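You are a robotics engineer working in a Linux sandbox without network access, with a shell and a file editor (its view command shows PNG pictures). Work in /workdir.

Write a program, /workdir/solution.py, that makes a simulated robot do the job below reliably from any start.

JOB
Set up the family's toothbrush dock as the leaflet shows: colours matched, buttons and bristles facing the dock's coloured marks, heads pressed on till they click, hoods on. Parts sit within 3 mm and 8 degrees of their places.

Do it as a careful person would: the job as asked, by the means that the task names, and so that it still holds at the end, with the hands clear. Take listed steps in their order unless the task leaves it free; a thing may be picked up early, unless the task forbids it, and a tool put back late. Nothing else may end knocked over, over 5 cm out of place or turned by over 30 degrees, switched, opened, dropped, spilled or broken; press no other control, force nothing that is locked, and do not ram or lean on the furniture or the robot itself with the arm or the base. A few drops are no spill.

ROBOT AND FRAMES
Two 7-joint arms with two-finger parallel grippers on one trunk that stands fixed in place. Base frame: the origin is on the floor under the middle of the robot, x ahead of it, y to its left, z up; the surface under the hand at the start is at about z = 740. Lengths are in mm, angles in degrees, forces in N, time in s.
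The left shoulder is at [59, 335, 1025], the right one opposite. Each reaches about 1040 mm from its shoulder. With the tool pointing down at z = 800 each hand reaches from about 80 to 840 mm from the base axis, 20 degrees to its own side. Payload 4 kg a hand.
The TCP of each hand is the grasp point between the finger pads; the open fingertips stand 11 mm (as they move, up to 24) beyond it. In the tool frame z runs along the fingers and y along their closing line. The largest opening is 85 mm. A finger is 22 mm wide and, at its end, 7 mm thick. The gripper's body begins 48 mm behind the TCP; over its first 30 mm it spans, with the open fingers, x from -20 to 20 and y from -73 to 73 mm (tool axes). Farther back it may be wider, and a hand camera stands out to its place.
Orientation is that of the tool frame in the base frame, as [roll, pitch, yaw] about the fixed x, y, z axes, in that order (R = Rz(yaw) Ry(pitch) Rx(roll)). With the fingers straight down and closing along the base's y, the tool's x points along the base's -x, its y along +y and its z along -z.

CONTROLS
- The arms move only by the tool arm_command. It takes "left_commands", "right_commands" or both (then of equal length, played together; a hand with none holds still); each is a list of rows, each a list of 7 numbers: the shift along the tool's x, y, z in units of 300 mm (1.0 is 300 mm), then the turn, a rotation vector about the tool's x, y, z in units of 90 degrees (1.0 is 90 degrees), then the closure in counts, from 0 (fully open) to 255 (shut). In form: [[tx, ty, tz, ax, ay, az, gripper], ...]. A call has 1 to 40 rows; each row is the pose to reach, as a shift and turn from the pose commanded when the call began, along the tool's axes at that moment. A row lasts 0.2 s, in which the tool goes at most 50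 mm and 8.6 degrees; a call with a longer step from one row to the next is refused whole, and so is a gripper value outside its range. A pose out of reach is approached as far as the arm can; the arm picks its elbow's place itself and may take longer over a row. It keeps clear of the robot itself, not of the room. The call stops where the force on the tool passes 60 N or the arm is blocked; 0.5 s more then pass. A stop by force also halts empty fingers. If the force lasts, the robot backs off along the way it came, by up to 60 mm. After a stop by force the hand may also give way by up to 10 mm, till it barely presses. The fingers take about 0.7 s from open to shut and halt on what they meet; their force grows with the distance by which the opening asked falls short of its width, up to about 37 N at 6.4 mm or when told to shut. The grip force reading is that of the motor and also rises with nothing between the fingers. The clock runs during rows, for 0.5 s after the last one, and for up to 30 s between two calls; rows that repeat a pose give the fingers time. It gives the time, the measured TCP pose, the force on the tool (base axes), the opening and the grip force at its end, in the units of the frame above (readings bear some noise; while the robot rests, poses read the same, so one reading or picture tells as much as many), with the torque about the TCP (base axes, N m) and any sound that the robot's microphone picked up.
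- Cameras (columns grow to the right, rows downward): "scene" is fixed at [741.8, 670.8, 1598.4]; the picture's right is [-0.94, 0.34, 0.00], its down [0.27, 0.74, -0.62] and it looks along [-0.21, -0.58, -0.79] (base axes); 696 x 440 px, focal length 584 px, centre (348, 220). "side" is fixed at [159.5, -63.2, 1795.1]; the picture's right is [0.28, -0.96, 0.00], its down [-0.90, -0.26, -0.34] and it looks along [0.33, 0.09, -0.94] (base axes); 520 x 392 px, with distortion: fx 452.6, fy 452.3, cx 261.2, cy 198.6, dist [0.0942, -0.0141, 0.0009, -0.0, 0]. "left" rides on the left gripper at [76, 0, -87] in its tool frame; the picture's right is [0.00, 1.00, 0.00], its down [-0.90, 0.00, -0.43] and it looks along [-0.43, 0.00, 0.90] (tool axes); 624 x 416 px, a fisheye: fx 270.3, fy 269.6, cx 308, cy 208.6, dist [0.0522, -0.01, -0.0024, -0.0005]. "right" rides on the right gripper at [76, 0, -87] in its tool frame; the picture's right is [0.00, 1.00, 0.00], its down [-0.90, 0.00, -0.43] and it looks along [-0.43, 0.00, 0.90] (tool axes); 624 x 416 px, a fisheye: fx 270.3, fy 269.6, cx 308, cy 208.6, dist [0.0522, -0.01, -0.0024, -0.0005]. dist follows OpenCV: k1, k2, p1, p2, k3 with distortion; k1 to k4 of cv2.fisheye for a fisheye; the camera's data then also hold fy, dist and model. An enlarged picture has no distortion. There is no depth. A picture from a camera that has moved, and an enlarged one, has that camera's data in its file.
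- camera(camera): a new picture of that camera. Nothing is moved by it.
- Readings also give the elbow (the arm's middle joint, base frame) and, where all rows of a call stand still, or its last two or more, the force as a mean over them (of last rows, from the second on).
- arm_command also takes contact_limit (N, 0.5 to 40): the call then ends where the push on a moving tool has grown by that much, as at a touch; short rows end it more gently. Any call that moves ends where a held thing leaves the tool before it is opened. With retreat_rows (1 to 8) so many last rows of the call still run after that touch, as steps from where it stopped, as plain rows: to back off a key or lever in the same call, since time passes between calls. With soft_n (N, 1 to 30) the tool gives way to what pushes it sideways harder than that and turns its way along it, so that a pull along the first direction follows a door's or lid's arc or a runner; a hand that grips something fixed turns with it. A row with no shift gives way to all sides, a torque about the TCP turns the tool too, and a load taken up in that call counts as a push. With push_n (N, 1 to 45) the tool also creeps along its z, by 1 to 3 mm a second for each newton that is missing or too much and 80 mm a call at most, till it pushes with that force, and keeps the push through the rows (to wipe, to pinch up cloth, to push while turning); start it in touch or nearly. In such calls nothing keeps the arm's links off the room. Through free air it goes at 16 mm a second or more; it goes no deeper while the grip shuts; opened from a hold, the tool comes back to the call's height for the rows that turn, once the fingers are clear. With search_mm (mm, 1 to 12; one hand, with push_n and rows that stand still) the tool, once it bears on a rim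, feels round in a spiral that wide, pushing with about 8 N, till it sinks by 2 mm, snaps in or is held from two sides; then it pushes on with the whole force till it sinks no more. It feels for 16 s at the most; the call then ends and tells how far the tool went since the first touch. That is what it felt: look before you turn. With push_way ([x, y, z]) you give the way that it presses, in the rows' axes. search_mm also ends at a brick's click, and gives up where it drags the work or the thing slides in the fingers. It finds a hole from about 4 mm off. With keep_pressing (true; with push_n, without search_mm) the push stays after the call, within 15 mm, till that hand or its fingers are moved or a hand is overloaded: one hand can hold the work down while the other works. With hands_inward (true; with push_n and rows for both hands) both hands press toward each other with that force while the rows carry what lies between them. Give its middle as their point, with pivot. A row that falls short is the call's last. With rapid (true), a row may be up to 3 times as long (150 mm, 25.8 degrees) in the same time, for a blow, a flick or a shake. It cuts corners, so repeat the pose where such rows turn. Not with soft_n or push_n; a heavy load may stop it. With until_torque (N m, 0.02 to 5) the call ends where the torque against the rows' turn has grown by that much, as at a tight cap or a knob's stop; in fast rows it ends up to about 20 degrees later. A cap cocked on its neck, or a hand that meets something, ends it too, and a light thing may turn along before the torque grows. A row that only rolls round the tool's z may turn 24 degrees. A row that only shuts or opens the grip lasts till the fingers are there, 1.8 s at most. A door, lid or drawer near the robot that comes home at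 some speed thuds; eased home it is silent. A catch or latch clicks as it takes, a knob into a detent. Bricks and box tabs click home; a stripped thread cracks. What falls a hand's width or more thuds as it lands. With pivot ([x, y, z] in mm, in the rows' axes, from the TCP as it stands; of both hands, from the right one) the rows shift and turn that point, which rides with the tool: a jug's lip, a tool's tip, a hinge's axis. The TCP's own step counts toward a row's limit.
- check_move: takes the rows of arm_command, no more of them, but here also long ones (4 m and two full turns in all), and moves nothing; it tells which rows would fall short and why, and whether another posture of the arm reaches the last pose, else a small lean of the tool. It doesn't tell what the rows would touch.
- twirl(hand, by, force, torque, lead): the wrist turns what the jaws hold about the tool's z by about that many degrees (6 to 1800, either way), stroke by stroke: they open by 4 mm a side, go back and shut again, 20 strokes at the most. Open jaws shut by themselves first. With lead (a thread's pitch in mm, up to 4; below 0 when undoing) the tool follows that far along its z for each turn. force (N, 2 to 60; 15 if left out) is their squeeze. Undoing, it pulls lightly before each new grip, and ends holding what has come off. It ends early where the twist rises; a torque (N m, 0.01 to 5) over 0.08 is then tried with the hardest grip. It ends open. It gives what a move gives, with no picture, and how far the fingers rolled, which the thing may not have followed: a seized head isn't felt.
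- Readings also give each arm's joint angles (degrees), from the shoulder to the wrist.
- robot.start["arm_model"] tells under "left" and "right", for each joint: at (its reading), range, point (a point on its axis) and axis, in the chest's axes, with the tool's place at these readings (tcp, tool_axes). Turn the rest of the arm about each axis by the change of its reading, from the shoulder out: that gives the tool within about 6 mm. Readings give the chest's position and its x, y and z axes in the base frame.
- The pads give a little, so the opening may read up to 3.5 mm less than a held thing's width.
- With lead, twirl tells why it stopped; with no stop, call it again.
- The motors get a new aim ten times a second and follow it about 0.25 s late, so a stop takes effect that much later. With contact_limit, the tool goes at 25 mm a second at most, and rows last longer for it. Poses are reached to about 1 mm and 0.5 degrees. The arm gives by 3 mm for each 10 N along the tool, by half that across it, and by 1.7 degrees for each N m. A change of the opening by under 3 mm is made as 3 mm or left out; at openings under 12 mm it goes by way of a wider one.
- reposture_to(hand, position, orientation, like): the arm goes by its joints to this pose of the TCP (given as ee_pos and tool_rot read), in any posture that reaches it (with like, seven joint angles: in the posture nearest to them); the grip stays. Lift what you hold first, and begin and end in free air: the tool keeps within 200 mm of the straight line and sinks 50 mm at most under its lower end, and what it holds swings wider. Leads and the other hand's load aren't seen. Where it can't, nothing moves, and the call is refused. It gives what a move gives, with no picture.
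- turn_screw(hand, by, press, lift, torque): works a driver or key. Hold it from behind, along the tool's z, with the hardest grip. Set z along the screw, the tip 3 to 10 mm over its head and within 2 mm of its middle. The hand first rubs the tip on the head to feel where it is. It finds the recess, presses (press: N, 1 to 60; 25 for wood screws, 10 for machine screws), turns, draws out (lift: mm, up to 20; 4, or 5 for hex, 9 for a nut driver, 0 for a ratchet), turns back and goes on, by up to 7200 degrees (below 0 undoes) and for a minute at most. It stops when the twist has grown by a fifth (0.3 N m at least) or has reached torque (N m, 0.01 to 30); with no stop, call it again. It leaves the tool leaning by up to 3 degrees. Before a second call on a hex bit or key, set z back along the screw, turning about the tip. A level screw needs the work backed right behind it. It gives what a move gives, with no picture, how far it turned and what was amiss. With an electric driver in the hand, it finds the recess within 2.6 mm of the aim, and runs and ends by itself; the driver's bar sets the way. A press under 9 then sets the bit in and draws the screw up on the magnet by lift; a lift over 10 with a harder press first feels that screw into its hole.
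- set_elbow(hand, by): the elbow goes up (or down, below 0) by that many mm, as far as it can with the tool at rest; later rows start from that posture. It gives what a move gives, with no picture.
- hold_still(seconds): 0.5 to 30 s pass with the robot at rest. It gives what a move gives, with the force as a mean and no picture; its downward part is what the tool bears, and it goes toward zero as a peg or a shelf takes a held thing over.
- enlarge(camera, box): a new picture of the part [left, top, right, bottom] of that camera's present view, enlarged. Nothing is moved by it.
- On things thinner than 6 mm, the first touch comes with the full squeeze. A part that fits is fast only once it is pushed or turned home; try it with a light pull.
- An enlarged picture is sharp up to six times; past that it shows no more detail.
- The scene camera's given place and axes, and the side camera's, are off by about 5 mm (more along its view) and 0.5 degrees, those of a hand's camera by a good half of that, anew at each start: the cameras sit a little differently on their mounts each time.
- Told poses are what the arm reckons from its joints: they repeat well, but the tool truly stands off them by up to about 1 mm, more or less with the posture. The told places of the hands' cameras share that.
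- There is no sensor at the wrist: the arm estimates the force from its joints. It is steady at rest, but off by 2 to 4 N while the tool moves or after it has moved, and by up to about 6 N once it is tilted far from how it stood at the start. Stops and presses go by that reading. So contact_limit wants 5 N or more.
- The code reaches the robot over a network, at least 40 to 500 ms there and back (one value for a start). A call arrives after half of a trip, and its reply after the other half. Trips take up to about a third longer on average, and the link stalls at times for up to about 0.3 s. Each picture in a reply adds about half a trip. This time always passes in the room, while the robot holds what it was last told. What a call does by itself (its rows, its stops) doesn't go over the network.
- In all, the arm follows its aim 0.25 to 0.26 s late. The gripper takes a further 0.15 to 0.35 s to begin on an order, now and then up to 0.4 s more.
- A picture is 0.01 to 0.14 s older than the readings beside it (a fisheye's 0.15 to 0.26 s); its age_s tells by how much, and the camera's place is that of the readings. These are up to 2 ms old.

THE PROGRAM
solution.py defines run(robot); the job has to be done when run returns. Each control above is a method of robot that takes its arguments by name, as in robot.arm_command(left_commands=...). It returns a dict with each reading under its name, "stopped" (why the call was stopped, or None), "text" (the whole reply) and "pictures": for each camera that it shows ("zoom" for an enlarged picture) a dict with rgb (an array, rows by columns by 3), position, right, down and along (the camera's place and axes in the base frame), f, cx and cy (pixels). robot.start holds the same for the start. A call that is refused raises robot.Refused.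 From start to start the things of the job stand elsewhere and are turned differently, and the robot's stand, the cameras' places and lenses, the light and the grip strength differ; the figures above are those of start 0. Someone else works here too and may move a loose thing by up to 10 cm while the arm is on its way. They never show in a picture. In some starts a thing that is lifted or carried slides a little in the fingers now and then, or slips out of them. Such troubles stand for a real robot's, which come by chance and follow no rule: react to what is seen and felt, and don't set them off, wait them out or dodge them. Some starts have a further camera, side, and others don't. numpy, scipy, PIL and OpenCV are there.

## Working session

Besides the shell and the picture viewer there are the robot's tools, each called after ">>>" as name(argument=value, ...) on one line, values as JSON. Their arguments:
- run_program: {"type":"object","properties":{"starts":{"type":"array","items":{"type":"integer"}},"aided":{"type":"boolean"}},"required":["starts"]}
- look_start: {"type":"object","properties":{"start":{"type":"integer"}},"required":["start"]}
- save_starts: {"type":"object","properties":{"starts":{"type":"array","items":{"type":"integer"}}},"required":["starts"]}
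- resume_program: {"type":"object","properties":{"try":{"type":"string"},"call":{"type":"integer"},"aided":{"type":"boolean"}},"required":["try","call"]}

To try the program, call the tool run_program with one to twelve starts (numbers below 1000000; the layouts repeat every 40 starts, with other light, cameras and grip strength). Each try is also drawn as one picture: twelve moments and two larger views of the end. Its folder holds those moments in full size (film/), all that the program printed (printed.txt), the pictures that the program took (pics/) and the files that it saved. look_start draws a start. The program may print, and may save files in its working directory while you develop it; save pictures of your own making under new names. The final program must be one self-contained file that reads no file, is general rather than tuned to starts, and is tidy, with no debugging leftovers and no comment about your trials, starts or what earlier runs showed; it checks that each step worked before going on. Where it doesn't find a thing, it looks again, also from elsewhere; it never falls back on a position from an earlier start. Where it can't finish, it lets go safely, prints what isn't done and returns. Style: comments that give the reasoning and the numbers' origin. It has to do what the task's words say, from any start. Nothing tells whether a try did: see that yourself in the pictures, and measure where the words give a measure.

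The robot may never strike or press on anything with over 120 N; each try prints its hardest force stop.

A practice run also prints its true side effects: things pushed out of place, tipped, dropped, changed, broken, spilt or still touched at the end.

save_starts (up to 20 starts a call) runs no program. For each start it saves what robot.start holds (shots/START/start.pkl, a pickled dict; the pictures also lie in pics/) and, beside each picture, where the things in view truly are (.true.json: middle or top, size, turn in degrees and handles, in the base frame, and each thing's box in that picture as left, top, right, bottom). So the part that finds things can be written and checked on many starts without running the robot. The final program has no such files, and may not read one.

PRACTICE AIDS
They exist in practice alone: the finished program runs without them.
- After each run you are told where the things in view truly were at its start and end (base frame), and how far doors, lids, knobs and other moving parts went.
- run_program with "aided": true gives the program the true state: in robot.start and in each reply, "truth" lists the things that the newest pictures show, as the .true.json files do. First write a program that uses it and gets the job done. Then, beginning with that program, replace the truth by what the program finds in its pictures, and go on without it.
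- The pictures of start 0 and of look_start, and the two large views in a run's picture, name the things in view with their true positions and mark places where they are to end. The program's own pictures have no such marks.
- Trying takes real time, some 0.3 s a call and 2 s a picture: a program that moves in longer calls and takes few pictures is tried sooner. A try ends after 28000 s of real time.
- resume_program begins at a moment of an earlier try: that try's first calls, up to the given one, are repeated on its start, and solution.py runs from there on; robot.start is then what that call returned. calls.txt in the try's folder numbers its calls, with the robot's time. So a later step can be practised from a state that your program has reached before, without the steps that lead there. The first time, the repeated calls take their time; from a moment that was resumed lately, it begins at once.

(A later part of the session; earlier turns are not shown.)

```bash
cd /workdir && wc -l dev/src/*.py dev/debug.py && cat dev/src/00_head.py dev/src/10_shapes.py dev/src/20_vision.py
```

```text
   84 dev/src/00_head.py
  113 dev/src/10_shapes.py
  294 dev/src/20_vision.py
  134 dev/src/30_survey.py
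  161 dev/src/40_arm.py
  258 dev/src/50_plan.py
  398 dev/src/60_job.py
   72 dev/debug.py
 1514 total
"""Sets up the toothbrush dock in the leaflet's order: beaker, handles, collar rings, heads, hoods.

All lengths are mm and all angles degrees. Poses are 4 x 4 matrices in the base frame.
"""
import collections
import contextlib
import copy
import functools
import itertools

import cv2
import numpy as np
from scipy import ndimage
from scipy.spatial import ConvexHull
from scipy.spatial.transform import Rotation

# ---------------------------------------------------------------------------------------------
# Poses
# ---------------------------------------------------------------------------------------------

UP = np.array([0.0, 0.0, 1.0])


def pose(position=(0, 0, 0), axes=np.eye(3)):
    T = np.eye(4)
    T[:3, :3], T[:3, 3] = axes, position
    return T


def spin(vector):
    return Rotation.from_rotvec(vector, degrees=True).as_matrix()


def spin_vector(axes):
    return Rotation.from_matrix(axes).as_rotvec(degrees=True)


def upright(position, yaw=0.0):
    return pose(position, spin([0, 0, yaw]))


def shifted(T, by):
    return pose(T[:3, 3] + by, T[:3, :3])


def inverse(T):
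    return pose(-T[:3, :3].T @ T[:3, 3], T[:3, :3].T)


def apply(T, points):
    return np.asarray(points, float) @ T[:3, :3].T + T[:3, 3]


def yaw_of(T):
    return np.degrees(np.arctan2(T[1, 0], T[0, 0]))


def lean_of(T):
    return np.degrees(np.arccos(np.clip(T[2, 2], -1, 1)))


def wrap(angle, period=360.0):
    return (angle + period / 2) % period - period / 2


def unit(vector):
    return vector / np.maximum(np.linalg.norm(vector, axis=-1, keepdims=True), 1e-9)


def gap(A, B):
    """Distance and angle between two poses."""
    return np.linalg.norm(A[:3, 3] - B[:3, 3]), np.linalg.norm(spin_vector(A[:3, :3].T @ B[:3, :3]))


def between(A, B, share):
    turn = spin(share * spin_vector(A[:3, :3].T @ B[:3, :3]))
    return pose(A[:3, 3] + share * (B[:3, 3] - A[:3, 3]), A[:3, :3] @ turn)


def tool_axes(azimuth, tilt):
    """Fingers closing level, the camera's side facing `azimuth`; `tilt` swings the tips that way."""
    return spin([0, 0, azimuth]) @ spin([0, -tilt, 0]) @ np.diag([1.0, -1.0, -1.0])


# ---------------------------------------------------------------------------------------------
# Shapes. A shape is a list of convex pieces. Its origin is the middle of its foot, z is up and
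# its front (marks, button, bristles) faces -y. Sizes are measured from enlarged pictures.
# ---------------------------------------------------------------------------------------------


class Piece:
    """A convex solid or, with `facing`, a flat mark that shows from that side only."""

    def __init__(self, corners, paint, facing=None):
        self.corners, self.paint, self.facing = np.asarray(corners, float), paint, facing
        if facing is None:
            self.planes = np.unique(ConvexHull(self.corners).equations.round(5), axis=0)

    def entry(self, eye, points, grow):
        """Share of the way from `eye` to each point at which that ray enters; inf if it misses."""
        room = grow - self.planes[:, 3] - self.planes[:, :3] @ eye
        rate = (points - eye) @ self.planes[:, :3].T
        share = room / np.where(np.abs(rate) < 1e-9, 1e-9, rate)
        enter = np.where(rate < 0, share, -np.inf).max(axis=1)
        leave = np.where(rate < 0, np.inf, share).min(axis=1)
        return np.where((enter < leave) & (leave > 0), enter, np.inf)


def circle(radius, centre=(0, 0, 0), corners=32):
    a = np.linspace(0, 2 * np.pi, corners, endpoint=False)
    return np.stack([radius * np.cos(a), radius * np.sin(a), 0 * a], axis=1) + centre


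def lathe(paint, *profile):
    """A turned piece from (radius, height) pairs."""
    return Piece(np.vstack([circle(r, (0, 0, z)) for r, z in profile]), paint)


def block(paint, low, high, rounding=0.0):
    low, high = np.add(low, rounding), np.subtract(high, rounding)
    ways = np.array([w for w in itertools.product((0, 1), repeat=3) if any(w)], float)
    corners = [np.where(np.array(side) > 0, high, low) + rounding * unit(ways) * side
               for side in itertools.product((-1, 1), repeat=3)]
    return Piece(np.unique(np.vstack(corners), axis=0), paint)


def disc(paint, radius, centre, facing=UP):
    rim = circle(radius) if facing[2] else circle(radius)[:, [0, 2, 1]]
    return Piece(rim + centre, paint, np.array(facing, float))


def moved(shape, T):
    return [Piece(apply(T, p.corners), p.paint, None if p.facing is None else T[:3, :3] @ p.facing)
            for p in shape]


def solids(shape):
    return [p for p in shape if p.facing is None]


TABLE_Z = 740.0
COLOURS = ("teal", "pink", "yellow", "red")
SOCKETS_X = (-135.0, -75.0, -15.0, 45.0)
WELL_X = 118.0
PEGS_X = (-75.0, -25.0, 25.0, 75.0)
FRONT = (0, -1, 0)

DOCK = ([block("white", (-165, -40, 0), (165, 40, 34), 3), disc(None, 26.2, (WELL_X, 0, 32))]
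        + [disc(None, 14.2, (x, 0, 32)) for x in SOCKETS_X]
        + [disc(None, 5.5, (x, -28, 34)) for x in SOCKETS_X])
RACK = [block("wood", (-100, -23, 0), (100, 23, 16), 1.5)]
# The leaflet is a board that leans back over its base plate; its origin is under the front edge.
LEAFLET = [Piece([(x, y, z) for x in (-216, 216)
                  for y, z in ((0, 0), (205, 0), (150, 268), (165, 262))], "white")]
BEAKER = [lathe("beaker", (22.5, 0), (24, 2), (27.75, 79.3), (27.2, 80)), disc(None, 25.3, (0, 0, 80))]
HEAD = [lathe("white", (7, 0), (7, 14), (3.5, 35.7)), lathe("white", (3.5, 35.7), (3.1, 52)),
        block("white", (-6, -2.2, 50), (6, 2.9, 74), 2.1),
        block("white", (-4.6, -12.3, 52), (4.6, -1, 71.7), 0.8)]
HOOD = [block("purple", (-8.75, -10.25, 0), (8.75, 10.25, 28), 2)]
PANEL = [Piece([(x, -13.8, z) for x in (-4.5, 4.5) for z in (70, 110)], "white", np.array(FRONT)),
         disc("dark", 3.6, (0, -14, 100.6), FRONT)]


def handle_shape(colour):
    return [lathe(colour, (12, 0), (13.55, 2), (13.55, 100), (12.8, 124.5)),
            lathe("white", (12.8, 124.5), (11.8, 134.8), (8.8, 139.8)),
            lathe("white", (4.8, 139.8), (4.8, 147.8), (3.8, 148.8)),
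            lathe("steel", (2, 148.8), (2, 166.7), (1, 168.8))]


def ring_shape(colour):
    return [lathe(colour, (8.4, 0), (8.65, 0.3), (8.65, 7.5), (8.15, 8)), disc(None, 5.2, (0, 0, 7.3))]


def fingertip_z(opening):
    """How far the tips stand beyond the TCP: each finger swings on a link of 57 mm."""
    return 11 + np.sqrt(57.15 ** 2 - (opening / 2 - 5.3) ** 2) - 43.4


def finger_shape(opening):
    """Both fingers with their linkages, in the tool frame."""
    tip, inner = fingertip_z(opening), opening / 2
    pad = [(11, inner, tip), (11, inner + 7, tip), (11, inner, tip - 38), (11, inner + 7, tip - 38)]
    back = [(7.5, inner + 7, tip - 2), (7.5, inner + 13, tip - 14), (7.5, inner + 7, tip - 38),
            (7.5, inner + 14, tip - 38)]
    link = [(13.5, inner, tip - 38), (13.5, inner + 17, tip - 36), (20, 6, -58), (20, 52 + inner / 2, -52),
            (20, 6, -80), (20, 52 + inner / 2, -80)]
    return [Piece([(sx * x, side * y, z) for x, y, z in corners for sx in (-1, 1)], "black")
            for corners in (pad, back, link) for side in (-1, 1)]


# Palm, cable box, camera, camera bracket and wrist, in the tool frame.
HAND_BODY = [block("black", (-20, -30, -80), (20, 30, -48)), lathe("black", (39, -72), (46, -150)),
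             block("black", (-54, -27, -112), (-28, 27, -62)), block("black", (40, -24, -128), (102, 24, -74)),
             block("white", (30, -50, -178), (82, 50, -112)), lathe("white", (48, -150), (50, -350))]


# ---------------------------------------------------------------------------------------------
# Pictures, and fitting a shape's outline to their edges
# ---------------------------------------------------------------------------------------------

# A paint's tint is (log red/green, log blue/green) less the table's, which takes out both the
# exposure and the camera's colour cast.
TINTS = {"white": (0.19, -0.22), "wood": (0.37, -0.52), "purple": (0.33, 0.18), "teal": (-0.6, -0.2),
         "pink": (0.6, -0.04), "yellow": (0.35, -0.95), "red": (1.15, -0.15)}


def tint_of(rgb):
    light = np.log(np.asarray(rgb, np.float32) + 4)
    return np.stack([light[..., 0] - light[..., 1], light[..., 2] - light[..., 1]], axis=-1)


def sample(image, pixels):
    """The image at any array of (column, row) places; 0 outside it."""
    flat = np.float32(pixels).reshape(-1, 2)
    padded = np.vstack([flat, np.zeros((-len(flat) % 1024, 2), np.float32)]).reshape(-1, 1024, 2)
    values = cv2.remap(image, padded, None, cv2.INTER_LINEAR).reshape((-1,) + image.shape[2:])
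    return values[:len(flat)].reshape(np.shape(pixels)[:-1] + image.shape[2:])


def told_pose(picture):
    axes = np.array([picture["right"], picture["down"], picture["along"]]).T
    return pose(picture["position"], Rotation.from_matrix(axes).as_matrix())


class Eye:
    """What is learnt about one hand camera in the course of the job."""

    def __init__(self):
        self.mount = np.eye(4)  # the true camera in the frame of the told one
        self.table_tint = np.zeros(2)


class View:
    """One picture. `blockers` are (shape, pose) pairs that may hide things: the fingers, say."""

    def __init__(self, picture, eye, blockers=()):
        self.rgb, self.eye, self.blockers = np.asarray(picture["rgb"]), eye, list(blockers)
        self.told = told_pose(picture)
        self.focal = np.array([picture["f"], picture.get("fy", picture["f"])])
        self.centre = np.array([picture["cx"], picture["cy"]]) - 0.5
        self.bend = picture["dist"] if picture.get("model") == "fisheye" else None
        self.memo = {}

    @property
    def pose(self):
        return self.told @ self.eye.mount

    def pixels(self, points, camera=None):
        seen = apply(inverse(self.pose if camera is None else camera), points)
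        if self.bend is None:
            return seen[..., :2] / np.maximum(seen[..., 2:], 1.0) * self.focal + self.centre
        off = np.maximum(np.linalg.norm(seen[..., :2], axis=-1, keepdims=True), 1e-9)
        angle = np.minimum(np.arctan2(off, seen[..., 2:]), 1.6)
        bent = angle * np.polyval([*self.bend[::-1], 1.0], angle ** 2)
        return seen[..., :2] / off * bent * self.focal + self.centre

    def covers(self, pixels, border=3):
        return ((pixels > border) & (pixels < np.array(self.rgb.shape[1::-1]) - 1 - border)).all(-1)

    def scale(self, point):
        """Pixels to the millimetre at that point."""
        return self.focal[0] / np.linalg.norm(point - self.pose[:3, 3])

    def hidden(self, points, blockers=()):
        result = np.zeros(len(points), bool)
        for shape, T in [*self.blockers, *blockers]:
            back = inverse(T)
            eye, local = apply(back, self.pose[:3, 3]), apply(back, points)
            for piece in solids(shape):
                result |= piece.entry(eye, local, 0.5) < 1
        return result

    def smooth(self, blur):
        return cv2.GaussianBlur(np.float32(self.rgb), (0, 0), blur)

    def slopes(self, blur):
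        """Gradients across and down of each channel, in units of the picture's own grain."""
        key = "slopes", round(blur * 2)
        if key not in self.memo:
            image = np.sqrt(self.smooth(key[1] / 2) + 20)  # evens out light and shade
            both = [cv2.Sobel(image, cv2.CV_32F, *way) / 8 for way in ((1, 0), (0, 1))]
            grain = np.median(np.linalg.norm(np.dstack(both)[::4, ::4], axis=2)) + 0.02 / blur
            self.memo[key] = [g / grain for g in both]
        return self.memo[key]

    def likeness(self, paint):
        """How much each pixel looks like that paint, or like the "table", from 0 to 1."""
        if paint not in self.memo:
            image = self.smooth(np.clip(self.focal[0] / 700, 0.6, 2.5))
            tint = tint_of(image) - np.float32(self.eye.table_tint)
            if paint == "table":
                like = np.exp(-0.5 * (tint ** 2).sum(-1) / 0.1 ** 2)
            else:
                # Blur mixes a small thing with the table, so any tint on the way to the paint counts.
                full = np.linalg.norm(TINTS[paint])
                along = np.maximum(tint @ np.float32(unit(np.array(TINTS[paint]))), 0)
                aside = ((tint ** 2).sum(-1) - along ** 2) / (0.035 + 0.18 * along) ** 2
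                like = np.interp(along / full, (0.15, 0.6, 1.5, 2.1), (0, 1, 1, 0)) * np.exp(-0.5 * aside)
            self.memo[paint] = np.float32(like * np.clip(image.max(-1) / 15 - 1, 0, 1))  # black has no tint
        return self.memo[paint]

    def shade(self):
        """Log brightness in green against the surroundings."""
        if "shade" not in self.memo:
            green = np.ascontiguousarray(self.rgb[..., 1])
            self.memo["shade"] = np.log((green + np.float32(4)) / (cv2.medianBlur(green, 61) + np.float32(4)))
        return self.memo["shade"]

    def open_pixels(self):
        """1 where the picture shows the room, 0 on the fingers and at a fisheye's dim rim."""
        if "open" not in self.memo:
            mask = np.zeros(self.rgb.shape[:2], np.uint8)
            radius = 1.1 * self.focal[0] if self.bend is not None else 2000
            cv2.circle(mask, np.int32(self.centre), int(radius), 1, -1)
            for shape, T in self.blockers:
                for piece in solids(shape):
                    corners = np.int32(np.clip(self.pixels(apply(T, piece.corners)), -3000, 3000))
                    cv2.fillConvexPoly(mask, cv2.convexHull(corners), 0)
            self.memo["open"] = np.float32(cv2.erode(mask, np.ones((9, 9), np.uint8)))
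        return self.memo["open"]


class Outline:
    """The points of a shape's outline that a view shows, with their outward normals there."""

    def __init__(self, shape, T, view, blockers=(), count=260):
        seen_from = inverse(view.pose) @ T
        eye = inverse(seen_from)[:3, 3]
        loops = []
        for piece in shape:
            corners = apply(seen_from, piece.corners)
            shows = piece.facing is None or piece.facing @ unit(eye - piece.corners.mean(0)) > 0.12
            if shows and corners[:, 2].min() > 5:
                flat = np.float32(corners[:, :2] / corners[:, 2:])
                order = cv2.convexHull(flat, returnPoints=False)[:, 0]
                order = np.append(order, order[0])
                run = np.append(0, np.cumsum(np.linalg.norm(np.diff(flat[order], axis=0), axis=1)))
                loops.append((piece, piece.corners[order], run))
        length = min(sum(run[-1] for *_, run in loops), 2000 / view.focal[0])  # what a picture holds
        spacing = max(length / count, 1.5 / view.focal[0])
        points, ways, paints = [np.zeros((0, 3))], [np.zeros((0, 3))], []
        for piece, corners, run in loops:
            at = np.arange(spacing / 2, run[-1], spacing)
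            side = np.searchsorted(run, at) - 1
            way = corners[side + 1] - corners[side]
            on = corners[side] + way * ((at - run[side]) / np.diff(run)[side])[:, None]
            keep = np.ones(len(on), bool)
            for other in solids(shape)[piece.facing is not None:]:  # marks lie on the first piece
                if other is not piece:
                    # Where pieces of one paint overlap there is no edge, whichever is in front.
                    limit = np.inf if other.paint == piece.paint else 0.999
                    keep &= other.entry(eye, on, -0.05) >= limit
            points.append(on[keep])
            ways.append(unit(way[keep]))
            paints += [piece.paint] * keep.sum()
        points, ways = np.vstack(points), np.vstack(ways)
        pixels = view.pixels(apply(T, points))
        along = unit(view.pixels(apply(T, points + 0.1 * ways)) - pixels)
        keep = view.covers(pixels) & ~view.hidden(apply(T, points), blockers)
        self.points, self.pixels = points[keep], pixels[keep]
        self.normals = np.stack([along[keep, 1], -along[keep, 0]], axis=1)
        self.paints = np.array(paints, object)[keep]
        self.scale = view.scale(apply(T, self.points.mean(0)) if keep.any() else T[:3, 3])

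    def edges(self, view, reach):
        """For each point: how far out (pixels) the best edge within `reach` lies, and its merit."""
        steps = np.linspace(-reach, reach, 25)
        places = self.pixels[:, None] + steps[:, None] * self.normals[:, None]
        dx, dy = (sample(g, places) for g in view.slopes(np.clip(reach / 6, 1, 4)))
        nx, ny = self.normals[:, 0, None, None], self.normals[:, 1, None, None]
        across, along = (np.linalg.norm(g, axis=2) for g in (dx * nx + dy * ny, dy * nx - dx * ny))
        before, here, after = across[:, :-2], across[:, 1:-1], across[:, 2:]
        strength = np.maximum(here - 1.5 * along[:, 1:-1] - 1, 0) * (here > before) * (here >= after)
        merit = strength / (strength + 3)
        best = np.argmax(np.sqrt(strength) * merit * np.exp(-(steps[1:-1] / reach) ** 2), axis=1)
        a, b, c, merit = (v[np.arange(len(best)), best] for v in (before, here, after, merit))
        between_steps = np.clip(0.5 * (c - a) / np.maximum(2 * b - a - c, 1e-6), -0.5, 0.5)
        return steps[best + 1] + between_steps * (steps[1] - steps[0]), merit

    def scores(self, view, shifts, coarse):
        """The merit of this outline for each row of pixel shifts, from edges and from paint."""
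        places = self.pixels + shifts
        blur = np.clip(0.7 * coarse * self.scale, 1, 6)
        dx, dy = (sample(g, places) for g in view.slopes(blur))
        nx, ny = self.normals[:, :1], self.normals[:, 1:]
        across, along = (np.linalg.norm(g, axis=2) for g in (dx * nx + dy * ny, dy * nx - dx * ny))
        strength = np.maximum(across - 1.5 * along - 1, 0)
        total = strength / (strength + 8)
        for paint in set(self.paints) & set(TINTS):
            mine = self.paints == paint
            step = self.normals[mine] * 1.5 * blur
            inner, outer = (sample(view.likeness(paint), places[:, mine] + s) for s in (-step, step))
            total[:, mine] += 0.5 * (inner - outer)
        return total.sum(axis=1)


def nudge(change):
    return pose(change[:3], spin(change[3:]))


def search(shape, guess, views, reach, turns=(0,), blockers=(), plane=np.eye(3)[:2]):
    """The best pose among shifts of up to `reach` along the rows of `plane`, and turns about z."""
    step = max(reach / 20, 0.4)
    line = np.arange(-reach, reach + step / 2, step)
    grid = np.stack(np.meshgrid(line, line), axis=-1).reshape(-1, 2)
    best_score, best = -np.inf, guess
    for turn in turns:
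        T = guess @ upright((0, 0, 0), turn)
        score, count = np.zeros(len(grid)), 10
        for view in views:
            line = Outline(shape, T, view, blockers, count=120)
            if len(line.points):
                points = apply(T, line.points)
                rates = np.array([view.pixels(points + way) - line.pixels for way in plane])
                score += line.scores(view, np.einsum("ga,anp->gnp", grid, rates), step)
                count += len(points)
        if score.max() / count > best_score:
            best_score, best = score.max() / count, shifted(T, grid[score.argmax()] @ plane)
    return best


Fit = collections.namedtuple("Fit", "pose support")


def fit(shape, guess, views, spread, blockers=(), start=None, frame=None, eye=None, reach=2.0):
    """Draws the outline onto the edges; `support` is the share of it that then lies on one.

    The pose is expected within `spread` (three shifts, three turns) of `guess`, along and about the
    axes of `frame`. With `eye`, that camera's mount is fitted as well.
    """
    frame = guess if frame is None else frame
    local = inverse(frame) @ guess
    spread = np.array([*spread, *([2.0] * 3 + [0.4] * 3 if eye else [])], float)
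    change = np.zeros(len(spread))
    if start is not None:
        first = inverse(frame) @ start @ inverse(local)
        change[:6] = [*first[:3, 3], *spin_vector(first[:3, :3])]

    def placed(values):
        if eye:
            eye.mount = nudge(values[6:])
        return frame @ nudge(values[:6]) @ local

    support = 0.0
    for band in reach, 0.7 * reach, 0.5 * reach, 0.8, 0.6, 0.5:
        rates, misses, weights, limits = [], [], [], []
        for view in views:
            line = Outline(shape, placed(change), view, blockers)
            if len(line.points) < 12:
                continue
            window = max(band * line.scale, 2.5)
            miss, merit = line.edges(view, window)
            moves = [view.pixels(apply(placed(change + 0.01 * way), line.points)) - line.pixels
                     for way in np.eye(len(change))]
            rates.append(np.einsum("knp,np->nk", np.array(moves), line.normals) / 0.01)
            misses.append(miss)
            # Neighbouring points err alike, so a view counts as 25 readings good to 0.1 mm.
            weights.append(merit * 25 / len(miss) / max(0.1 * line.scale, 0.4) ** 2)
            limits.append(np.stack([np.full(len(miss), window), merit], axis=1))
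        if not rates:
            return Fit(placed(change), 0.0)
        rates, misses, weights = np.vstack(rates), np.hstack(misses), np.hstack(weights)
        window, merit = np.vstack(limits).T
        step = np.zeros(len(change))
        for tight in 1.5, 1.0, 0.7, 0.6:
            trust = weights * np.maximum(1 - ((misses - rates @ step) / (tight * window)) ** 2, 0) ** 2
            step = np.linalg.solve(rates.T @ (rates * trust[:, None]) + np.diag(spread ** -2),
                                   rates.T @ (trust * misses) - change / spread ** 2)
        change += step
        support = np.mean((np.abs(misses - rates @ step) < 0.6 * window) & (merit > 0.4))
    return Fit(placed(change), support)


def panel_yaw(colour, T, view, blockers):
    """The yaw of the handle at T from its white panel, or None if the view doesn't show it."""
    turns = np.arange(0, 360, 3.0)
    outward = np.array([spin([0, 0, a]) @ FRONT for a in turns])

    def painted(heights):
        points = apply(T, 13.7 * outward[:, None] + np.outer(heights, UP)).reshape(-1, 3)
        like = sample(view.likeness(colour), view.pixels(points))
        return np.where(view.hidden(points, blockers), 0.5, like).reshape(len(turns), -1).mean(axis=1)

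    # A highlight runs the whole length of the body, while the panel has paint above and below it.
    bare = painted([55, 60, 65, 115, 119]) - painted([73, 79, 84, 90, 94, 107])
    towards = unit((apply(inverse(T), view.pose[:3, 3]) * (1, 1, 0)))
    score = ndimage.uniform_filter1d(bare * (outward @ towards > 0.2), 13, mode="wrap")  # 39 degrees wide
    return turns[score.argmax()] if score.max() > 0.35 else None
```

```bash
cd /workdir && cat dev/src/30_survey.py dev/src/40_arm.py
```

```text
# ---------------------------------------------------------------------------------------------
# Finding things: wide pictures are laid onto level planes over the table. What really lies in a
# plane falls on the same cells from every viewpoint, and the median over the views keeps it.
# ---------------------------------------------------------------------------------------------

CELL = 3.0
GRID = np.stack(np.meshgrid(np.arange(200, 1200, CELL), np.arange(-750, 750, CELL), indexing="ij"), axis=-1)


def footprint(T, half_x, half_y):
    """The cells within a rectangle that is centred on pose T."""
    local = (GRID - T[:2, 3]) @ T[:2, :2]
    return (np.abs(local[..., 0]) < half_x) & (np.abs(local[..., 1]) < half_y)


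def near(T, radius):
    return np.linalg.norm(GRID - T[:2, 3], axis=-1) < radius


def stencil(reach, yaw=0.0):
    """Local x and y of the cells round a point, for a thing turned by `yaw`."""
    line = np.arange(-(reach // CELL), reach // CELL + 1) * CELL
    local = np.stack(np.meshgrid(line, line, indexing="ij"), axis=-1) @ spin([0, 0, yaw])[:2, :2]
    return local[..., 0], local[..., 1]


def mean_over(chart, cells):
    return cv2.filter2D(chart, -1, np.float32(cells / cells.sum()), borderType=cv2.BORDER_CONSTANT)


def peaks(score, count, apart, least):
    """Up to `count` places of the highest scores, as upright poses on the table."""
    score, found = score.copy(), []
    while len(found) < count and score.max() > least:
        found.append(upright([*GRID[np.unravel_index(score.argmax(), score.shape)], TABLE_Z]))
        score[near(found[-1], apart)] = -1
    return found


def best_turn(score_at, turns, least):
    """The pose of the highest score over all places and turns; None if it is under `least`."""
    best = None
    for yaw in turns:
        score = score_at(yaw)
        if score.max() > least:
            least, best = score.max(), peaks(score, 1, 0, least)[0] @ upright((0, 0, 0), yaw)
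    return best


class Survey:
    def __init__(self, views):
        self.views, self.planes, self.charts = list(views), {}, {}
        stack = self.layers(lambda view: view.likeness("table"), 0)
        self.bare = np.float32(np.nan_to_num(stack).max(axis=0))  # some view shows the table there

    def layers(self, image_of, height):
        """Each view's image on the plane at that height over the table; nan where it shows none."""
        if height not in self.planes:
            points = np.dstack([GRID, np.full(GRID.shape[:2], TABLE_Z + height)])
            self.planes[height] = [np.float32(view.pixels(points)) for view in self.views]
        return np.array([np.where(sample(view.open_pixels(), at) > 0.99, sample(image_of(view), at), np.nan)
                         for view, at in zip(self.views, self.planes[height])])

    def median(self, image_of, height):
        stack = np.sort(self.layers(image_of, height), axis=0)
        count = np.isfinite(stack).sum(axis=0, keepdims=True)
        middle = [np.take_along_axis(stack, i, 0)[0] for i in (np.maximum(count - 1, 0) // 2, count // 2)]
        return np.float32(np.nan_to_num(np.mean(middle, axis=0)))

    def paint(self, paint, height):
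        """Pink and red differ in little but lightness, so they are charted together."""
        names = ("pink", "red") if paint in ("pink", "red") else (paint,)
        if (names, height) not in self.charts:
            self.charts[names, height] = self.median(
                lambda view: np.max([view.likeness(name) for name in names], axis=0), height)
        return self.charts[names, height]

    def lightness(self, T, height):
        weight = self.paint("red", height) * near(T, 12) + 1e-9
        return np.sum(weight * self.median(View.shade, height)) / weight.sum()

    def table(self):
        """The cells within the table's outline."""
        _, labels = cv2.connectedComponents(np.uint8(ndimage.binary_opening(self.bare > 0.5, iterations=3)))
        largest = np.bincount(labels[labels > 0]).argmax()
        outline = cv2.convexHull(cv2.findNonZero(np.uint8(labels == largest)))
        return cv2.fillConvexPoly(np.zeros(labels.shape, np.uint8), outline, 1) > 0

    def slab(self, paint, height, half_x, half_y):
        """A rectangle of that paint with table all round it; its yaw is known but for a half turn."""
        chart = self.paint(paint, height)

        def score_at(yaw):
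            x, y = stencil(half_x + 30, yaw)
            out = np.maximum(np.abs(x) - half_x, np.abs(y) - half_y)
            return mean_over(chart, out < 0) * (1 - mean_over(chart, (out > 3) & (out < 18))) \
                * mean_over(self.bare, (out > 10) & (out < 28))

        return best_turn(score_at, np.arange(0, 180, 2.0), 0.25)

    def leaflet(self):
        """The one patch of that size where no view shows the table, with table before and beside it."""

        def score_at(yaw):
            x, y = stencil(290, yaw)
            under = (np.abs(x) < 212) & (y > 0) & (y < 110)
            before = (np.abs(x) < 212) & (y < 0) & (y > -25)
            beside = (np.abs(x) > 216) & (np.abs(x) < 245) & (y > -25) & (y < 60)
            return (1 - mean_over(self.bare, under)) ** 2 * mean_over(self.bare, before) \
                * mean_over(self.bare, beside)

        return best_turn(score_at, np.arange(-150, -29, 2.0), 0.3)  # it faces the robot

    def posts(self, paint, count, free):
        """Standing handles: the paint shows at every height over one spot."""
        charts = [self.paint(paint, height) for height in (20, 50, 80, 112)]
        chart, r = np.float32(np.mean(charts, axis=0)), np.hypot(*stencil(30))
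        score = mean_over(chart, r < 12) - 0.7 * mean_over(chart, (r > 15) & (r < 27))
        return peaks(score * free, count, 35, 0.2)

    def spots(self, paint, height, radius, count, free):
        """Small things: a patch of the paint with none round it."""
        chart, r = self.paint(paint, height), np.hypot(*stencil(radius + 14))
        score = mean_over(chart, r < radius) - mean_over(chart, (r > radius + 5) & (r < radius + 11))
        return peaks(score * free, count, 2.5 * radius, 0.1)

    def cups(self, count, free):
        """The beaker has the table's tint, but its rim is light round a dark inside."""
        shade, r = self.median(View.shade, 80), np.hypot(*stencil(45))
        shade = np.clip(shade, -0.6, 0.25)
        score = mean_over(shade, np.abs(r - 26.5) < 2.2) - mean_over(shade, r < 22)
        return peaks(score * mean_over(self.paint("table", 80), r < 34) * free, count, 50, 0.06)


# ---------------------------------------------------------------------------------------------
# One arm with its gripper and camera
# ---------------------------------------------------------------------------------------------

UPPER_ARM, FOREARM, WRIST_TO_TCP = 421.0, 314.6, 309.5  # from robot.start["arm_model"]
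CAMERA = pose((76, 0, -87), spin([0, -25.45, 0]) @ spin([0, 0, 90]))  # in the tool frame
PARK = np.array([400.0, 480.0, 1030.0])  # the left hand's; the right one's is its mirror image


class Setback(Exception):
    """A step didn't work out; the job looks at things again and tries anew."""


def beyond(value, limit, scale):
    return (max(value - limit, 0) / scale) ** 2


def attitude(T):
    """The azimuth and tilt that tool_axes takes, for a tool that closes about level."""
    azimuth = np.degrees(np.arctan2(T[0, 1], -T[1, 1]))
    return azimuth, np.degrees(np.arctan2(T[:3, 2] @ spin([0, 0, azimuth])[:, 0], -T[2, 2]))


class Arm:
    def __init__(self, robot, side):
        self.robot, self.side, self.sign = robot, side, 1 if side == "left" else -1
        self.shoulder = np.array([60, 330 * self.sign, robot.start["chest position"][2]])
        self.park = pose(PARK * (1, self.sign, 1), tool_axes(0, 0))
        self.eye = Eye()
        self.lens = View(robot.start["pictures"][side], self.eye)
        # The told camera and the told tool differ by a slowly changing shift of about 1 mm. All
        # poses here go by the camera, since it does the measuring.
        self.shift = np.zeros(3)
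        self.read(robot.start)
        self.shift = (self.lens.told @ inverse(CAMERA))[:3, 3] - self.pose[:3, 3]
        self.commanded = self.reading
        self.asked_opening = self.opening
        self.load = self.held = None  # the thing in the fingers, and its pose in the tool frame

    def read(self, reply):
        axes = Rotation.from_euler("xyz", reply[self.side + "_tool_rot"], degrees=True).as_matrix()
        self.reading = pose(reply[self.side + "_ee_pos"], axes)
        self.opening = reply[self.side + "_grip_width"]
        self.joints = np.array(reply[self.side + "_joint angles"])
        self.force = np.array(reply[self.side + "_wrist_force"])

    @property
    def pose(self):
        return shifted(self.reading, self.shift)

    @property
    def aim(self):
        """The pose last commanded, from which the next rows count."""
        return shifted(self.commanded, self.shift)

    def wrist(self, T):
        return T[:3, 3] - WRIST_TO_TCP * T[:3, 2] - self.shoulder

    def strain(self, T):
        """0 for an easy pose, growing as joints near their ends, inf out of reach (elbow up)."""
        wrist = self.wrist(T)
        span = np.linalg.norm(wrist)
        other = PARK[:2] * (1, -self.sign)
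        room = min(np.linalg.norm(p[:2] - other) for p in (T[:3, 3], wrist + self.shoulder))
        if not 290 < span < 725 or room < 240 or wrist[0] < 60:
            return np.inf
        out = wrist / span
        normal = unit(np.cross(UP, out))
        along = (UPPER_ARM ** 2 - FOREARM ** 2 + span ** 2) / (2 * span)
        elbow = along * out + np.sqrt(UPPER_ARM ** 2 - along ** 2) * np.cross(out, normal)
        forearm = (wrist - elbow) / FOREARM
        hinge = unit(np.cross(forearm, T[:3, 2]))
        rise, twist, bend, roll = np.degrees(np.arccos(np.clip(
            [elbow @ np.cross(normal, UP) / UPPER_ARM, hinge @ normal, forearm @ T[:3, 2], -hinge @ T[:3, 1]],
            -1, 1)))
        if bend > 114 or twist > 130 or roll > 168:  # the wrist's joints end at 117 and 175
            return np.inf
        return (beyond(span, 640, 40) + beyond(380, span, 45) + beyond(bend, 98, 8) + beyond(35, bend, 12)
                + beyond(twist, 70, 25) + beyond(roll, 115, 25) + beyond(rise, 80, 12) + beyond(330, room, 60))

    def rows(self, poses, opening):
        closure = int(round(np.interp(opening, (0, 18.5, 52, 85), (255, 200, 100, 0))))  # as measured
        steps = [inverse(self.aim) @ T for T in poses]
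        return {self.side + "_commands": [[*(T[:3, 3] / 300).tolist(), *(spin_vector(T[:3, :3]) / 90).tolist(),
                                           closure] for T in steps]}

    def can_follow(self, path):
        keep = np.unique(np.linspace(0, len(path) - 1, 40).round().astype(int))
        try:
            reply = self.robot.check_move(**self.rows([path[i] for i in keep], self.asked_opening))
        except self.robot.Refused:
            return False
        return "fall short" not in reply["text"]

    def move(self, path, step=45.0, rest=2, **options):
        """Goes through the poses. Returns the last reply, whose "stopped" tells of an early end."""
        poses = [self.aim]
        for T in path:
            start, (distance, angle) = poses[-1], gap(poses[-1], T)
            count = int(max(distance / step, angle / 6.5)) + 1
            poses += [between(start, T, (i + 1) / count) for i in range(count)]
        poses = poses[1:] + poses[-1:] * rest
        while poses:
            # Rotation vectors wrap at a half turn, so one call stays well short of that.
            count = len(list(itertools.takewhile(lambda T: gap(self.aim, T)[1] < 120, poses[:40])))
            part, poses = poses[:count], poses[count:]
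            before = self.aim
            reply = self.robot.arm_command(**self.rows(part, self.asked_opening), **options)
            self.read(reply)
            # The tool lands some 0.3 mm off its aim, anew each time, so short moves are averaged.
            distance, angle = gap(part[-1], self.pose)
            astray = reply["stopped"] or distance > 2.5 or angle > 1.5
            trust = 1.0 if astray or gap(before, part[-1])[0] > 150 else 0.35
            self.commanded = shifted(between(part[-1], self.pose, trust), -self.shift)
            if reply["stopped"] or (poses and (distance > 25 or angle > 8)):
                break
        return reply

    def go(self, path):
        """A move through free air, which has to arrive."""
        reply = self.move(path)
        self.check_load()
        distance, angle = gap(self.pose, path[-1])
        if reply["stopped"] or distance > 4 or angle > 2.5:
            raise Setback(f"the {self.side} hand didn't get where it was sent")

    def feel(self, path, limit=7.0, step=3.0):
        """A slow move that ends at a touch. The force reading wanders by 4 N, hence the limit."""
        return self.move(path, step=step, rest=1, contact_limit=limit)

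    def grip(self, opening):
        self.asked_opening = float(np.clip(opening, 0, 85))
        self.move([], rest=4)

    def check_load(self):
        """The fingers are asked to shut further than their load lets them, so a loss shows."""
        if self.load and self.opening < self.load.gripped_at - 1.8:
            thing, self.load = self.load, None
            thing.lose(self.pose @ self.held)
            raise Setback(f"the {thing} slipped out of the fingers")

    def view_of(self, picture):
        tool = told_pose(picture) @ inverse(CAMERA)
        self.shift += 0.4 * (tool[:3, 3] - self.pose[:3, 3])
        return View(picture, self.eye, [(finger_shape(self.opening) + HAND_BODY[:1], tool)])

    def look(self):
        return self.view_of(self.robot.camera(camera=self.side)["pictures"][self.side])

    def zoom(self, points, border):
        """An enlarged picture that shows the points with `border` mm round them."""
        camera = self.pose @ CAMERA @ self.eye.mount
        pixels = self.lens.pixels(np.reshape(points, (-1, 3)), camera)
        nearest = np.linalg.norm(np.reshape(points, (-1, 3)) - camera[:3, 3], axis=1).min()
        size = np.array(self.lens.rgb.shape[1::-1])
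        half = np.clip(np.ptp(pixels, axis=0).max() / 2 + border * self.lens.focal[0] / nearest, 40, 170)
        middle = np.clip((pixels.min(axis=0) + pixels.max(axis=0)) / 2, half, size - half)
        box = [int(v) for v in (*(middle - half), *(middle + half))]
        return self.view_of(self.robot.enlarge(camera=self.side, box=box)["pictures"]["zoom"])
```

```bash
cd /workdir && cat dev/src/50_plan.py
```

```text
# ---------------------------------------------------------------------------------------------
# The things, the room they make up, and planning in it
# ---------------------------------------------------------------------------------------------

# grip_z:   height of the grip on the part; the pads reach at most `grip_depth` lower. That keeps
#           them off a handle's button and, with a ring, off the table.
# faces:    (azimuth of the hand, y of the grip's middle, width) for a part that isn't round.
# width:    of a round part. squeeze: how far the asked opening falls short of the width.
# period:   the turn about its axis after which it fits the same; 0 if any turn does.
# seat:     its foot when in place, from the socket's middle at table height.
# entry:    how far above its seat it first meets what takes it.
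Kind = collections.namedtuple("Kind", "name height grip_z grip_depth faces width squeeze period seat entry")
BEAKERS = Kind("beaker", 80, 75, 13, None, 55.5, 4, 0, (0, 0, 22), 12)
HANDLES = Kind("handle", 169, 117, 11, None, 26.5, 9, 360, (0, 0, 9), 25)
RINGS = Kind("collar ring", 8, 6, 4.3, None, 17.2, 5, 0, (0, 0, 148.8), 29)
HEADS = Kind("head", 74, 63, 9, ((90, 0.3, 12), (270, 0.3, 12), (0, -4.7, 15.2), (180, -4.7, 15.2)),
             None, 9, 360, (0, 0, 158), 20)
HOODS = Kind("hood", 28, 17, 10, ((90, 0, 17.5), (270, 0, 17.5), (0, 0, 20.5), (180, 0, 20.5)),
             None, 4.5, 180, (0, -4.8, 207), 25)
STEPS = (BEAKERS, HANDLES, RINGS, HEADS, HOODS)
TILTS = (-30, -15, 0, 10, 20, 30, 38, 46, 54, 62)
AZIMUTHS = np.arange(0, 360, 15.0)


def shape_of(kind, colour):
    if kind in (HANDLES, RINGS):
        return (handle_shape if kind is HANDLES else ring_shape)(colour)
    return {BEAKERS: BEAKER, HEADS: HEAD, HOODS: HOOD}[kind]


def surface(shape, spacing):
    """Points all over a shape, about `spacing` apart."""
    points = []
    for piece in solids(shape):
        for corners in piece.corners[ConvexHull(piece.corners).simplices]:
            n = int(np.linalg.norm(corners - np.roll(corners, 1, axis=0), axis=1).max() / spacing) + 1
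            mix = np.array([(i, j, n - i - j) for i in range(n + 1) for j in range(n + 1 - i)]) / n
            points.append(mix @ corners)
    points = np.vstack(points)
    return points[np.unique((points / (0.6 * spacing)).round(), axis=0, return_index=True)[1]]


@functools.lru_cache(None)
def hand_points(opening):
    fingers = finger_shape(opening)
    corners = [piece.corners for piece in fingers]
    return np.vstack([*corners, surface(fingers[:4], 4), surface(fingers[4:], 7), surface(HAND_BODY, 11)])


class Body:
    """Something that stands in the room."""

    def __init__(self, shape, T):
        self.shape, self.pose, self.reliefs = shape, T, {}

    def relief(self, margin):
        """The cells that it covers when grown by `margin`, and the height of its top there."""
        key = margin, self.pose.tobytes()
        if key not in self.reliefs:
            local = np.vstack([piece.corners for piece in self.shape])
            corners = apply(self.pose, local)[:, :2]
            cells = np.nonzero(((GRID > corners.min(0) - 2 * margin) & (GRID < corners.max(0) + 2 * margin)).all(-1))
            sky = self.pose[:3, 3] + 1e5 * UP
            floor = np.column_stack([GRID[cells], np.full(len(cells[0]), TABLE_Z)])
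            back = inverse(self.pose)
            share = np.min([piece.entry(apply(back, sky), apply(back, floor), margin)
                            for piece in solids(self.shape)], axis=0)
            self.reliefs[key] = cells, sky[2] + share * (TABLE_Z - sky[2])
        return self.reliefs[key]


class Part(Body):
    def __init__(self, kind, colour, T):
        super().__init__(shape_of(kind, colour), T)
        self.kind, self.colour = kind, colour
        self.points = surface(self.shape, 6)
        self.socket = None  # its x on the dock once it is in place
        self.lost = False
        self.yaw_known = kind is not HANDLES
        self.gripped_at = None

    def __str__(self):
        return f"{self.colour} {self.kind.name}" if self.colour else self.kind.name

    def lose(self, last_seen):
        self.lost, self.socket, self.pose = True, None, last_seen
        self.yaw_known = self.kind is not HANDLES

    def grasp(self, face, tilt):
        """The tool pose that takes the part by this face, and the width between the pads."""
        azimuth, middle, width = face
        point = apply(self.pose, (0, middle, self.kind.grip_z))
        # The grip's point lies `depth` over the pads' lowest corner and as far within them as can be.
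        depth = min(self.kind.grip_depth, point[2] - TABLE_Z - 1.7)
        sine, cosine = np.sin(np.radians(abs(tilt))), np.cos(np.radians(tilt))
        from_side = min(11, 0.5 * depth / max(sine, 1e-6))
        from_tip = (depth - from_side * sine) / cosine
        on_pad = np.sign(tilt) * (from_side - 11), 0, fingertip_z(width) - from_tip
        axes = tool_axes(yaw_of(self.pose) + azimuth, tilt)
        return pose(point - axes @ on_pad, axes), width

    def faces(self):
        return self.kind.faces or [(azimuth, 0, self.kind.width) for azimuth in AZIMUTHS]


def lift(ground, T, points):
    """How far the tool at T has to rise for its points to clear the ground."""
    world = apply(T, points)
    cells = np.clip(((world[:, :2] - GRID[0, 0]) / CELL).round().astype(int), 0, np.array(ground.shape) - 1)
    return (ground[cells[:, 0], cells[:, 1]] - world[:, 2]).max()


Plan = collections.namedtuple("Plan", "cost arm part face tilt spare goal")


class Room:
    """Heights over the table's cells. Nothing overhangs, so from a free pose the way up is free."""

    def __init__(self):
        self.bodies = []
        self.table = np.ones(GRID.shape[:2], bool)
        self.walls = ~self.table

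    def set_table(self, table):
        """Walls may stand close round the table, except on the robot's side."""
        self.table = table
        self.walls = ~ndimage.binary_dilation(table, iterations=int(45 / CELL))
        self.walls &= (GRID[..., 0] > 500) | (np.abs(GRID[..., 1]) > 600)

    def ground(self, margin, without=(), floor=0.8):
        chart = np.where(self.walls, 3000.0, TABLE_Z + floor)
        for body in self.bodies:
            if body not in without and not getattr(body, "lost", False):
                cells, top = body.relief(margin)
                chart[cells] = np.maximum(chart[cells], top)
        return chart

    def route(self, arm, start, end, points, margin=22, without=()):
        """Up, across and down. The wrist swings about the shoulder, so it stays within reach, and
        the hand turns the way that its last joint allows."""
        ground = self.ground(margin, without, floor=margin)
        ends = []
        for T in start, end:
            wrist, (azimuth, tilt) = arm.wrist(T), attitude(T)
            bearing = np.degrees(np.arctan2(wrist[1], wrist[0]))
            ends.append([bearing, np.hypot(*wrist[:2]), wrap(azimuth - bearing), tilt, T[2, 3]])
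        if gap(start, arm.pose)[0] < 5:
            ends[0][2] = wrap(ends[0][2] + arm.sign * arm.joints[6]) - arm.sign * arm.joints[6]
        change = np.abs(np.subtract(*ends))
        count = int(max(gap(start, end)[0] / 20, change[0] / 2.5, change[2:4].max() / 5)) + 2
        path = []
        for bearing, radius, roll, tilt, z in np.linspace(*ends, count):
            axes = tool_axes(bearing + roll, tilt)
            place = arm.shoulder + radius * spin([0, 0, bearing])[:, 0] + WRIST_TO_TCP * axes[:, 2]
            path.append(pose((*place[:2], z), axes))
        need = np.array([T[2, 3] + max(lift(ground, T, points), 0) for T in path])
        if need.max() > 1300:
            raise Setback("no way round the walls")
        apart = np.abs(np.subtract.outer(np.arange(count), np.arange(count)))
        heights = (need - 12 * np.maximum(apart - 1, 0)).max(axis=1)  # an even ramp over each obstacle
        path = [shifted(T, (z - T[2, 3]) * UP) for T, z in zip(path, heights)]
        # Rows may be twice as long as these samples. A repeated pose keeps a corner from being cut.
        return path[:1] + path[:-1:2] + path[-1:] * 2 + [end]

    def pose_costs(self, without):
        """A function that prices a tool pose by the arm's strain and the hand's clearance."""
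        grounds = [(self.ground(margin, without), price) for margin, price in ((12, 1), (6, 4), (2.5, np.inf))]
        memo = {}

        def cost(arm, T, opening, rise):
            key = arm.side, round(opening), T.round(2).tobytes()
            if key not in memo:
                total = 0.5 * (arm.strain(T) + arm.strain(shifted(T, rise * UP)))
                for ground, price in grounds:
                    if total == np.inf or lift(ground, T, hand_points(round(opening))) <= 0:
                        break
                    total += price
                memo[key] = total
            return memo[key]

        return cost

    def picks(self, arms, part):
        """Every way to take the part, as (cost, arm, face, tilt, spare opening, pose in the hand)."""
        cost, found = self.pose_costs([part]), []
        for arm, face, tilt in itertools.product(arms, part.faces(), TILTS):
            tool, width = part.grasp(face, tilt)
            # A tilt of 20 lets the camera look nearly down on the part and still see its foot.
            liking = ((tilt - (10 if part.kind is RINGS else 20)) / 25) ** 2 + (face[1] < -1)
            total, spare = min((cost(arm, tool, width + spare, 70) + price, spare)
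                               for spare, price in ((16, 0), (9, 1.5)))
            if total < np.inf:
                found.append((total + liking, arm, face, tilt, spare, inverse(tool) @ part.pose))
        return found

    def plans(self, part, picks, goal, period, without=(), spent=None):
        """The ways to bring the part to `goal` turned by any multiple of `period`, best first."""
        cost, found = self.pose_costs([part, *without]), []
        goals = [goal @ upright((0, 0, 0), a) for a in np.arange(0, 360, period or 15.0)]
        for price, arm, face, tilt, spare, held in picks:
            back = inverse(held)
            for T in goals:
                total = price + cost(arm, T @ back, face[2] + 9, part.kind.entry + 25)
                if total < np.inf:
                    found.append(Plan(total, arm, part, face, tilt, spare, T))
        return sorted(found, key=lambda plan: plan.cost)

    def free_spots(self, part):
        """Places on the table with room all round, which both hands may reach."""
        free = self.table & (self.ground(2.5, [part]) < TABLE_Z + 2)
        room = np.minimum(ndimage.distance_transform_edt(free) * CELL, 90)
        spots = []
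        for x, y in itertools.product((470, 600), (-200, 0, 200)):
            spots += peaks(room - 0.2 * np.hypot(*(GRID - (x, y)).transpose(2, 0, 1)), 1, 0, 22)
        return spots

    def relays(self, arms, part, picks, goal, without):
        """Ways to set the part down on the table so that a second grip gets it to `goal`."""
        stand_in, found = copy.copy(part), []
        home = self.pose_costs([part, *without])
        goals = [goal @ upright((0, 0, 0), a) for a in np.arange(0, 360, part.kind.period or 15.0)]
        for spot in self.free_spots(part):
            cost, first = self.pose_costs([part]), {}
            for plan in self.plans(part, picks, spot, 15.0):
                first.setdefault(round(yaw_of(plan.goal)), plan)
            for plan in first.values():
                stand_in.pose, second = plan.goal, np.inf
                for arm, face, tilt in itertools.product(arms, part.faces(), TILTS[2:]):
                    tool, width = stand_in.grasp(face, tilt)
                    there = cost(arm, tool, width + 16, 70)
                    if there < second:
                        grip = inverse(plan.goal) @ tool
                        second = min([second] + [there + home(arm, T @ grip, width + 9, part.kind.entry + 25)
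                                                 for T in goals])
                found.append(plan._replace(cost=plan.cost + second))
                if not part.kind.period:
                    break
        return sorted((plan for plan in found if plan.cost < np.inf), key=lambda plan: plan.cost)

    def vantage(self, arm, points, cameras, attitudes=None):
        """A free tool pose whose camera shows the points; `cameras` are (price, place) pairs."""
        ground, hand = self.ground(22, floor=22), hand_points(85)
        if arm.load:
            hand = np.vstack([hand, apply(arm.held, arm.load.points)])
        found, now = [], attitude(arm.pose)[0]
        for azimuth, tilt in attitudes or itertools.product(AZIMUTHS, (0, 15, 30, 45)):
            axes = tool_axes(azimuth, tilt)
            for price, camera in cameras:
                T = pose(camera - axes @ CAMERA[:3, 3], axes)
                seen = apply(inverse(T @ CAMERA), points)
                across, down = (seen[:, :2] / np.maximum(seen[:, 2:], 1)).T
                # The fingertips stand at 0.2 below the picture's middle.
                if np.abs(across).max() < 0.7 and down.min() > -0.7 and down.max() < 0.17:
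                    found.append((price + arm.strain(T) + abs(wrap(azimuth - now)) / 120, T))
        found.sort(key=lambda entry: entry[0])
        return next(((cost, T) for cost, T in found if cost < np.inf and lift(ground, T, hand) <= 0), None)
```

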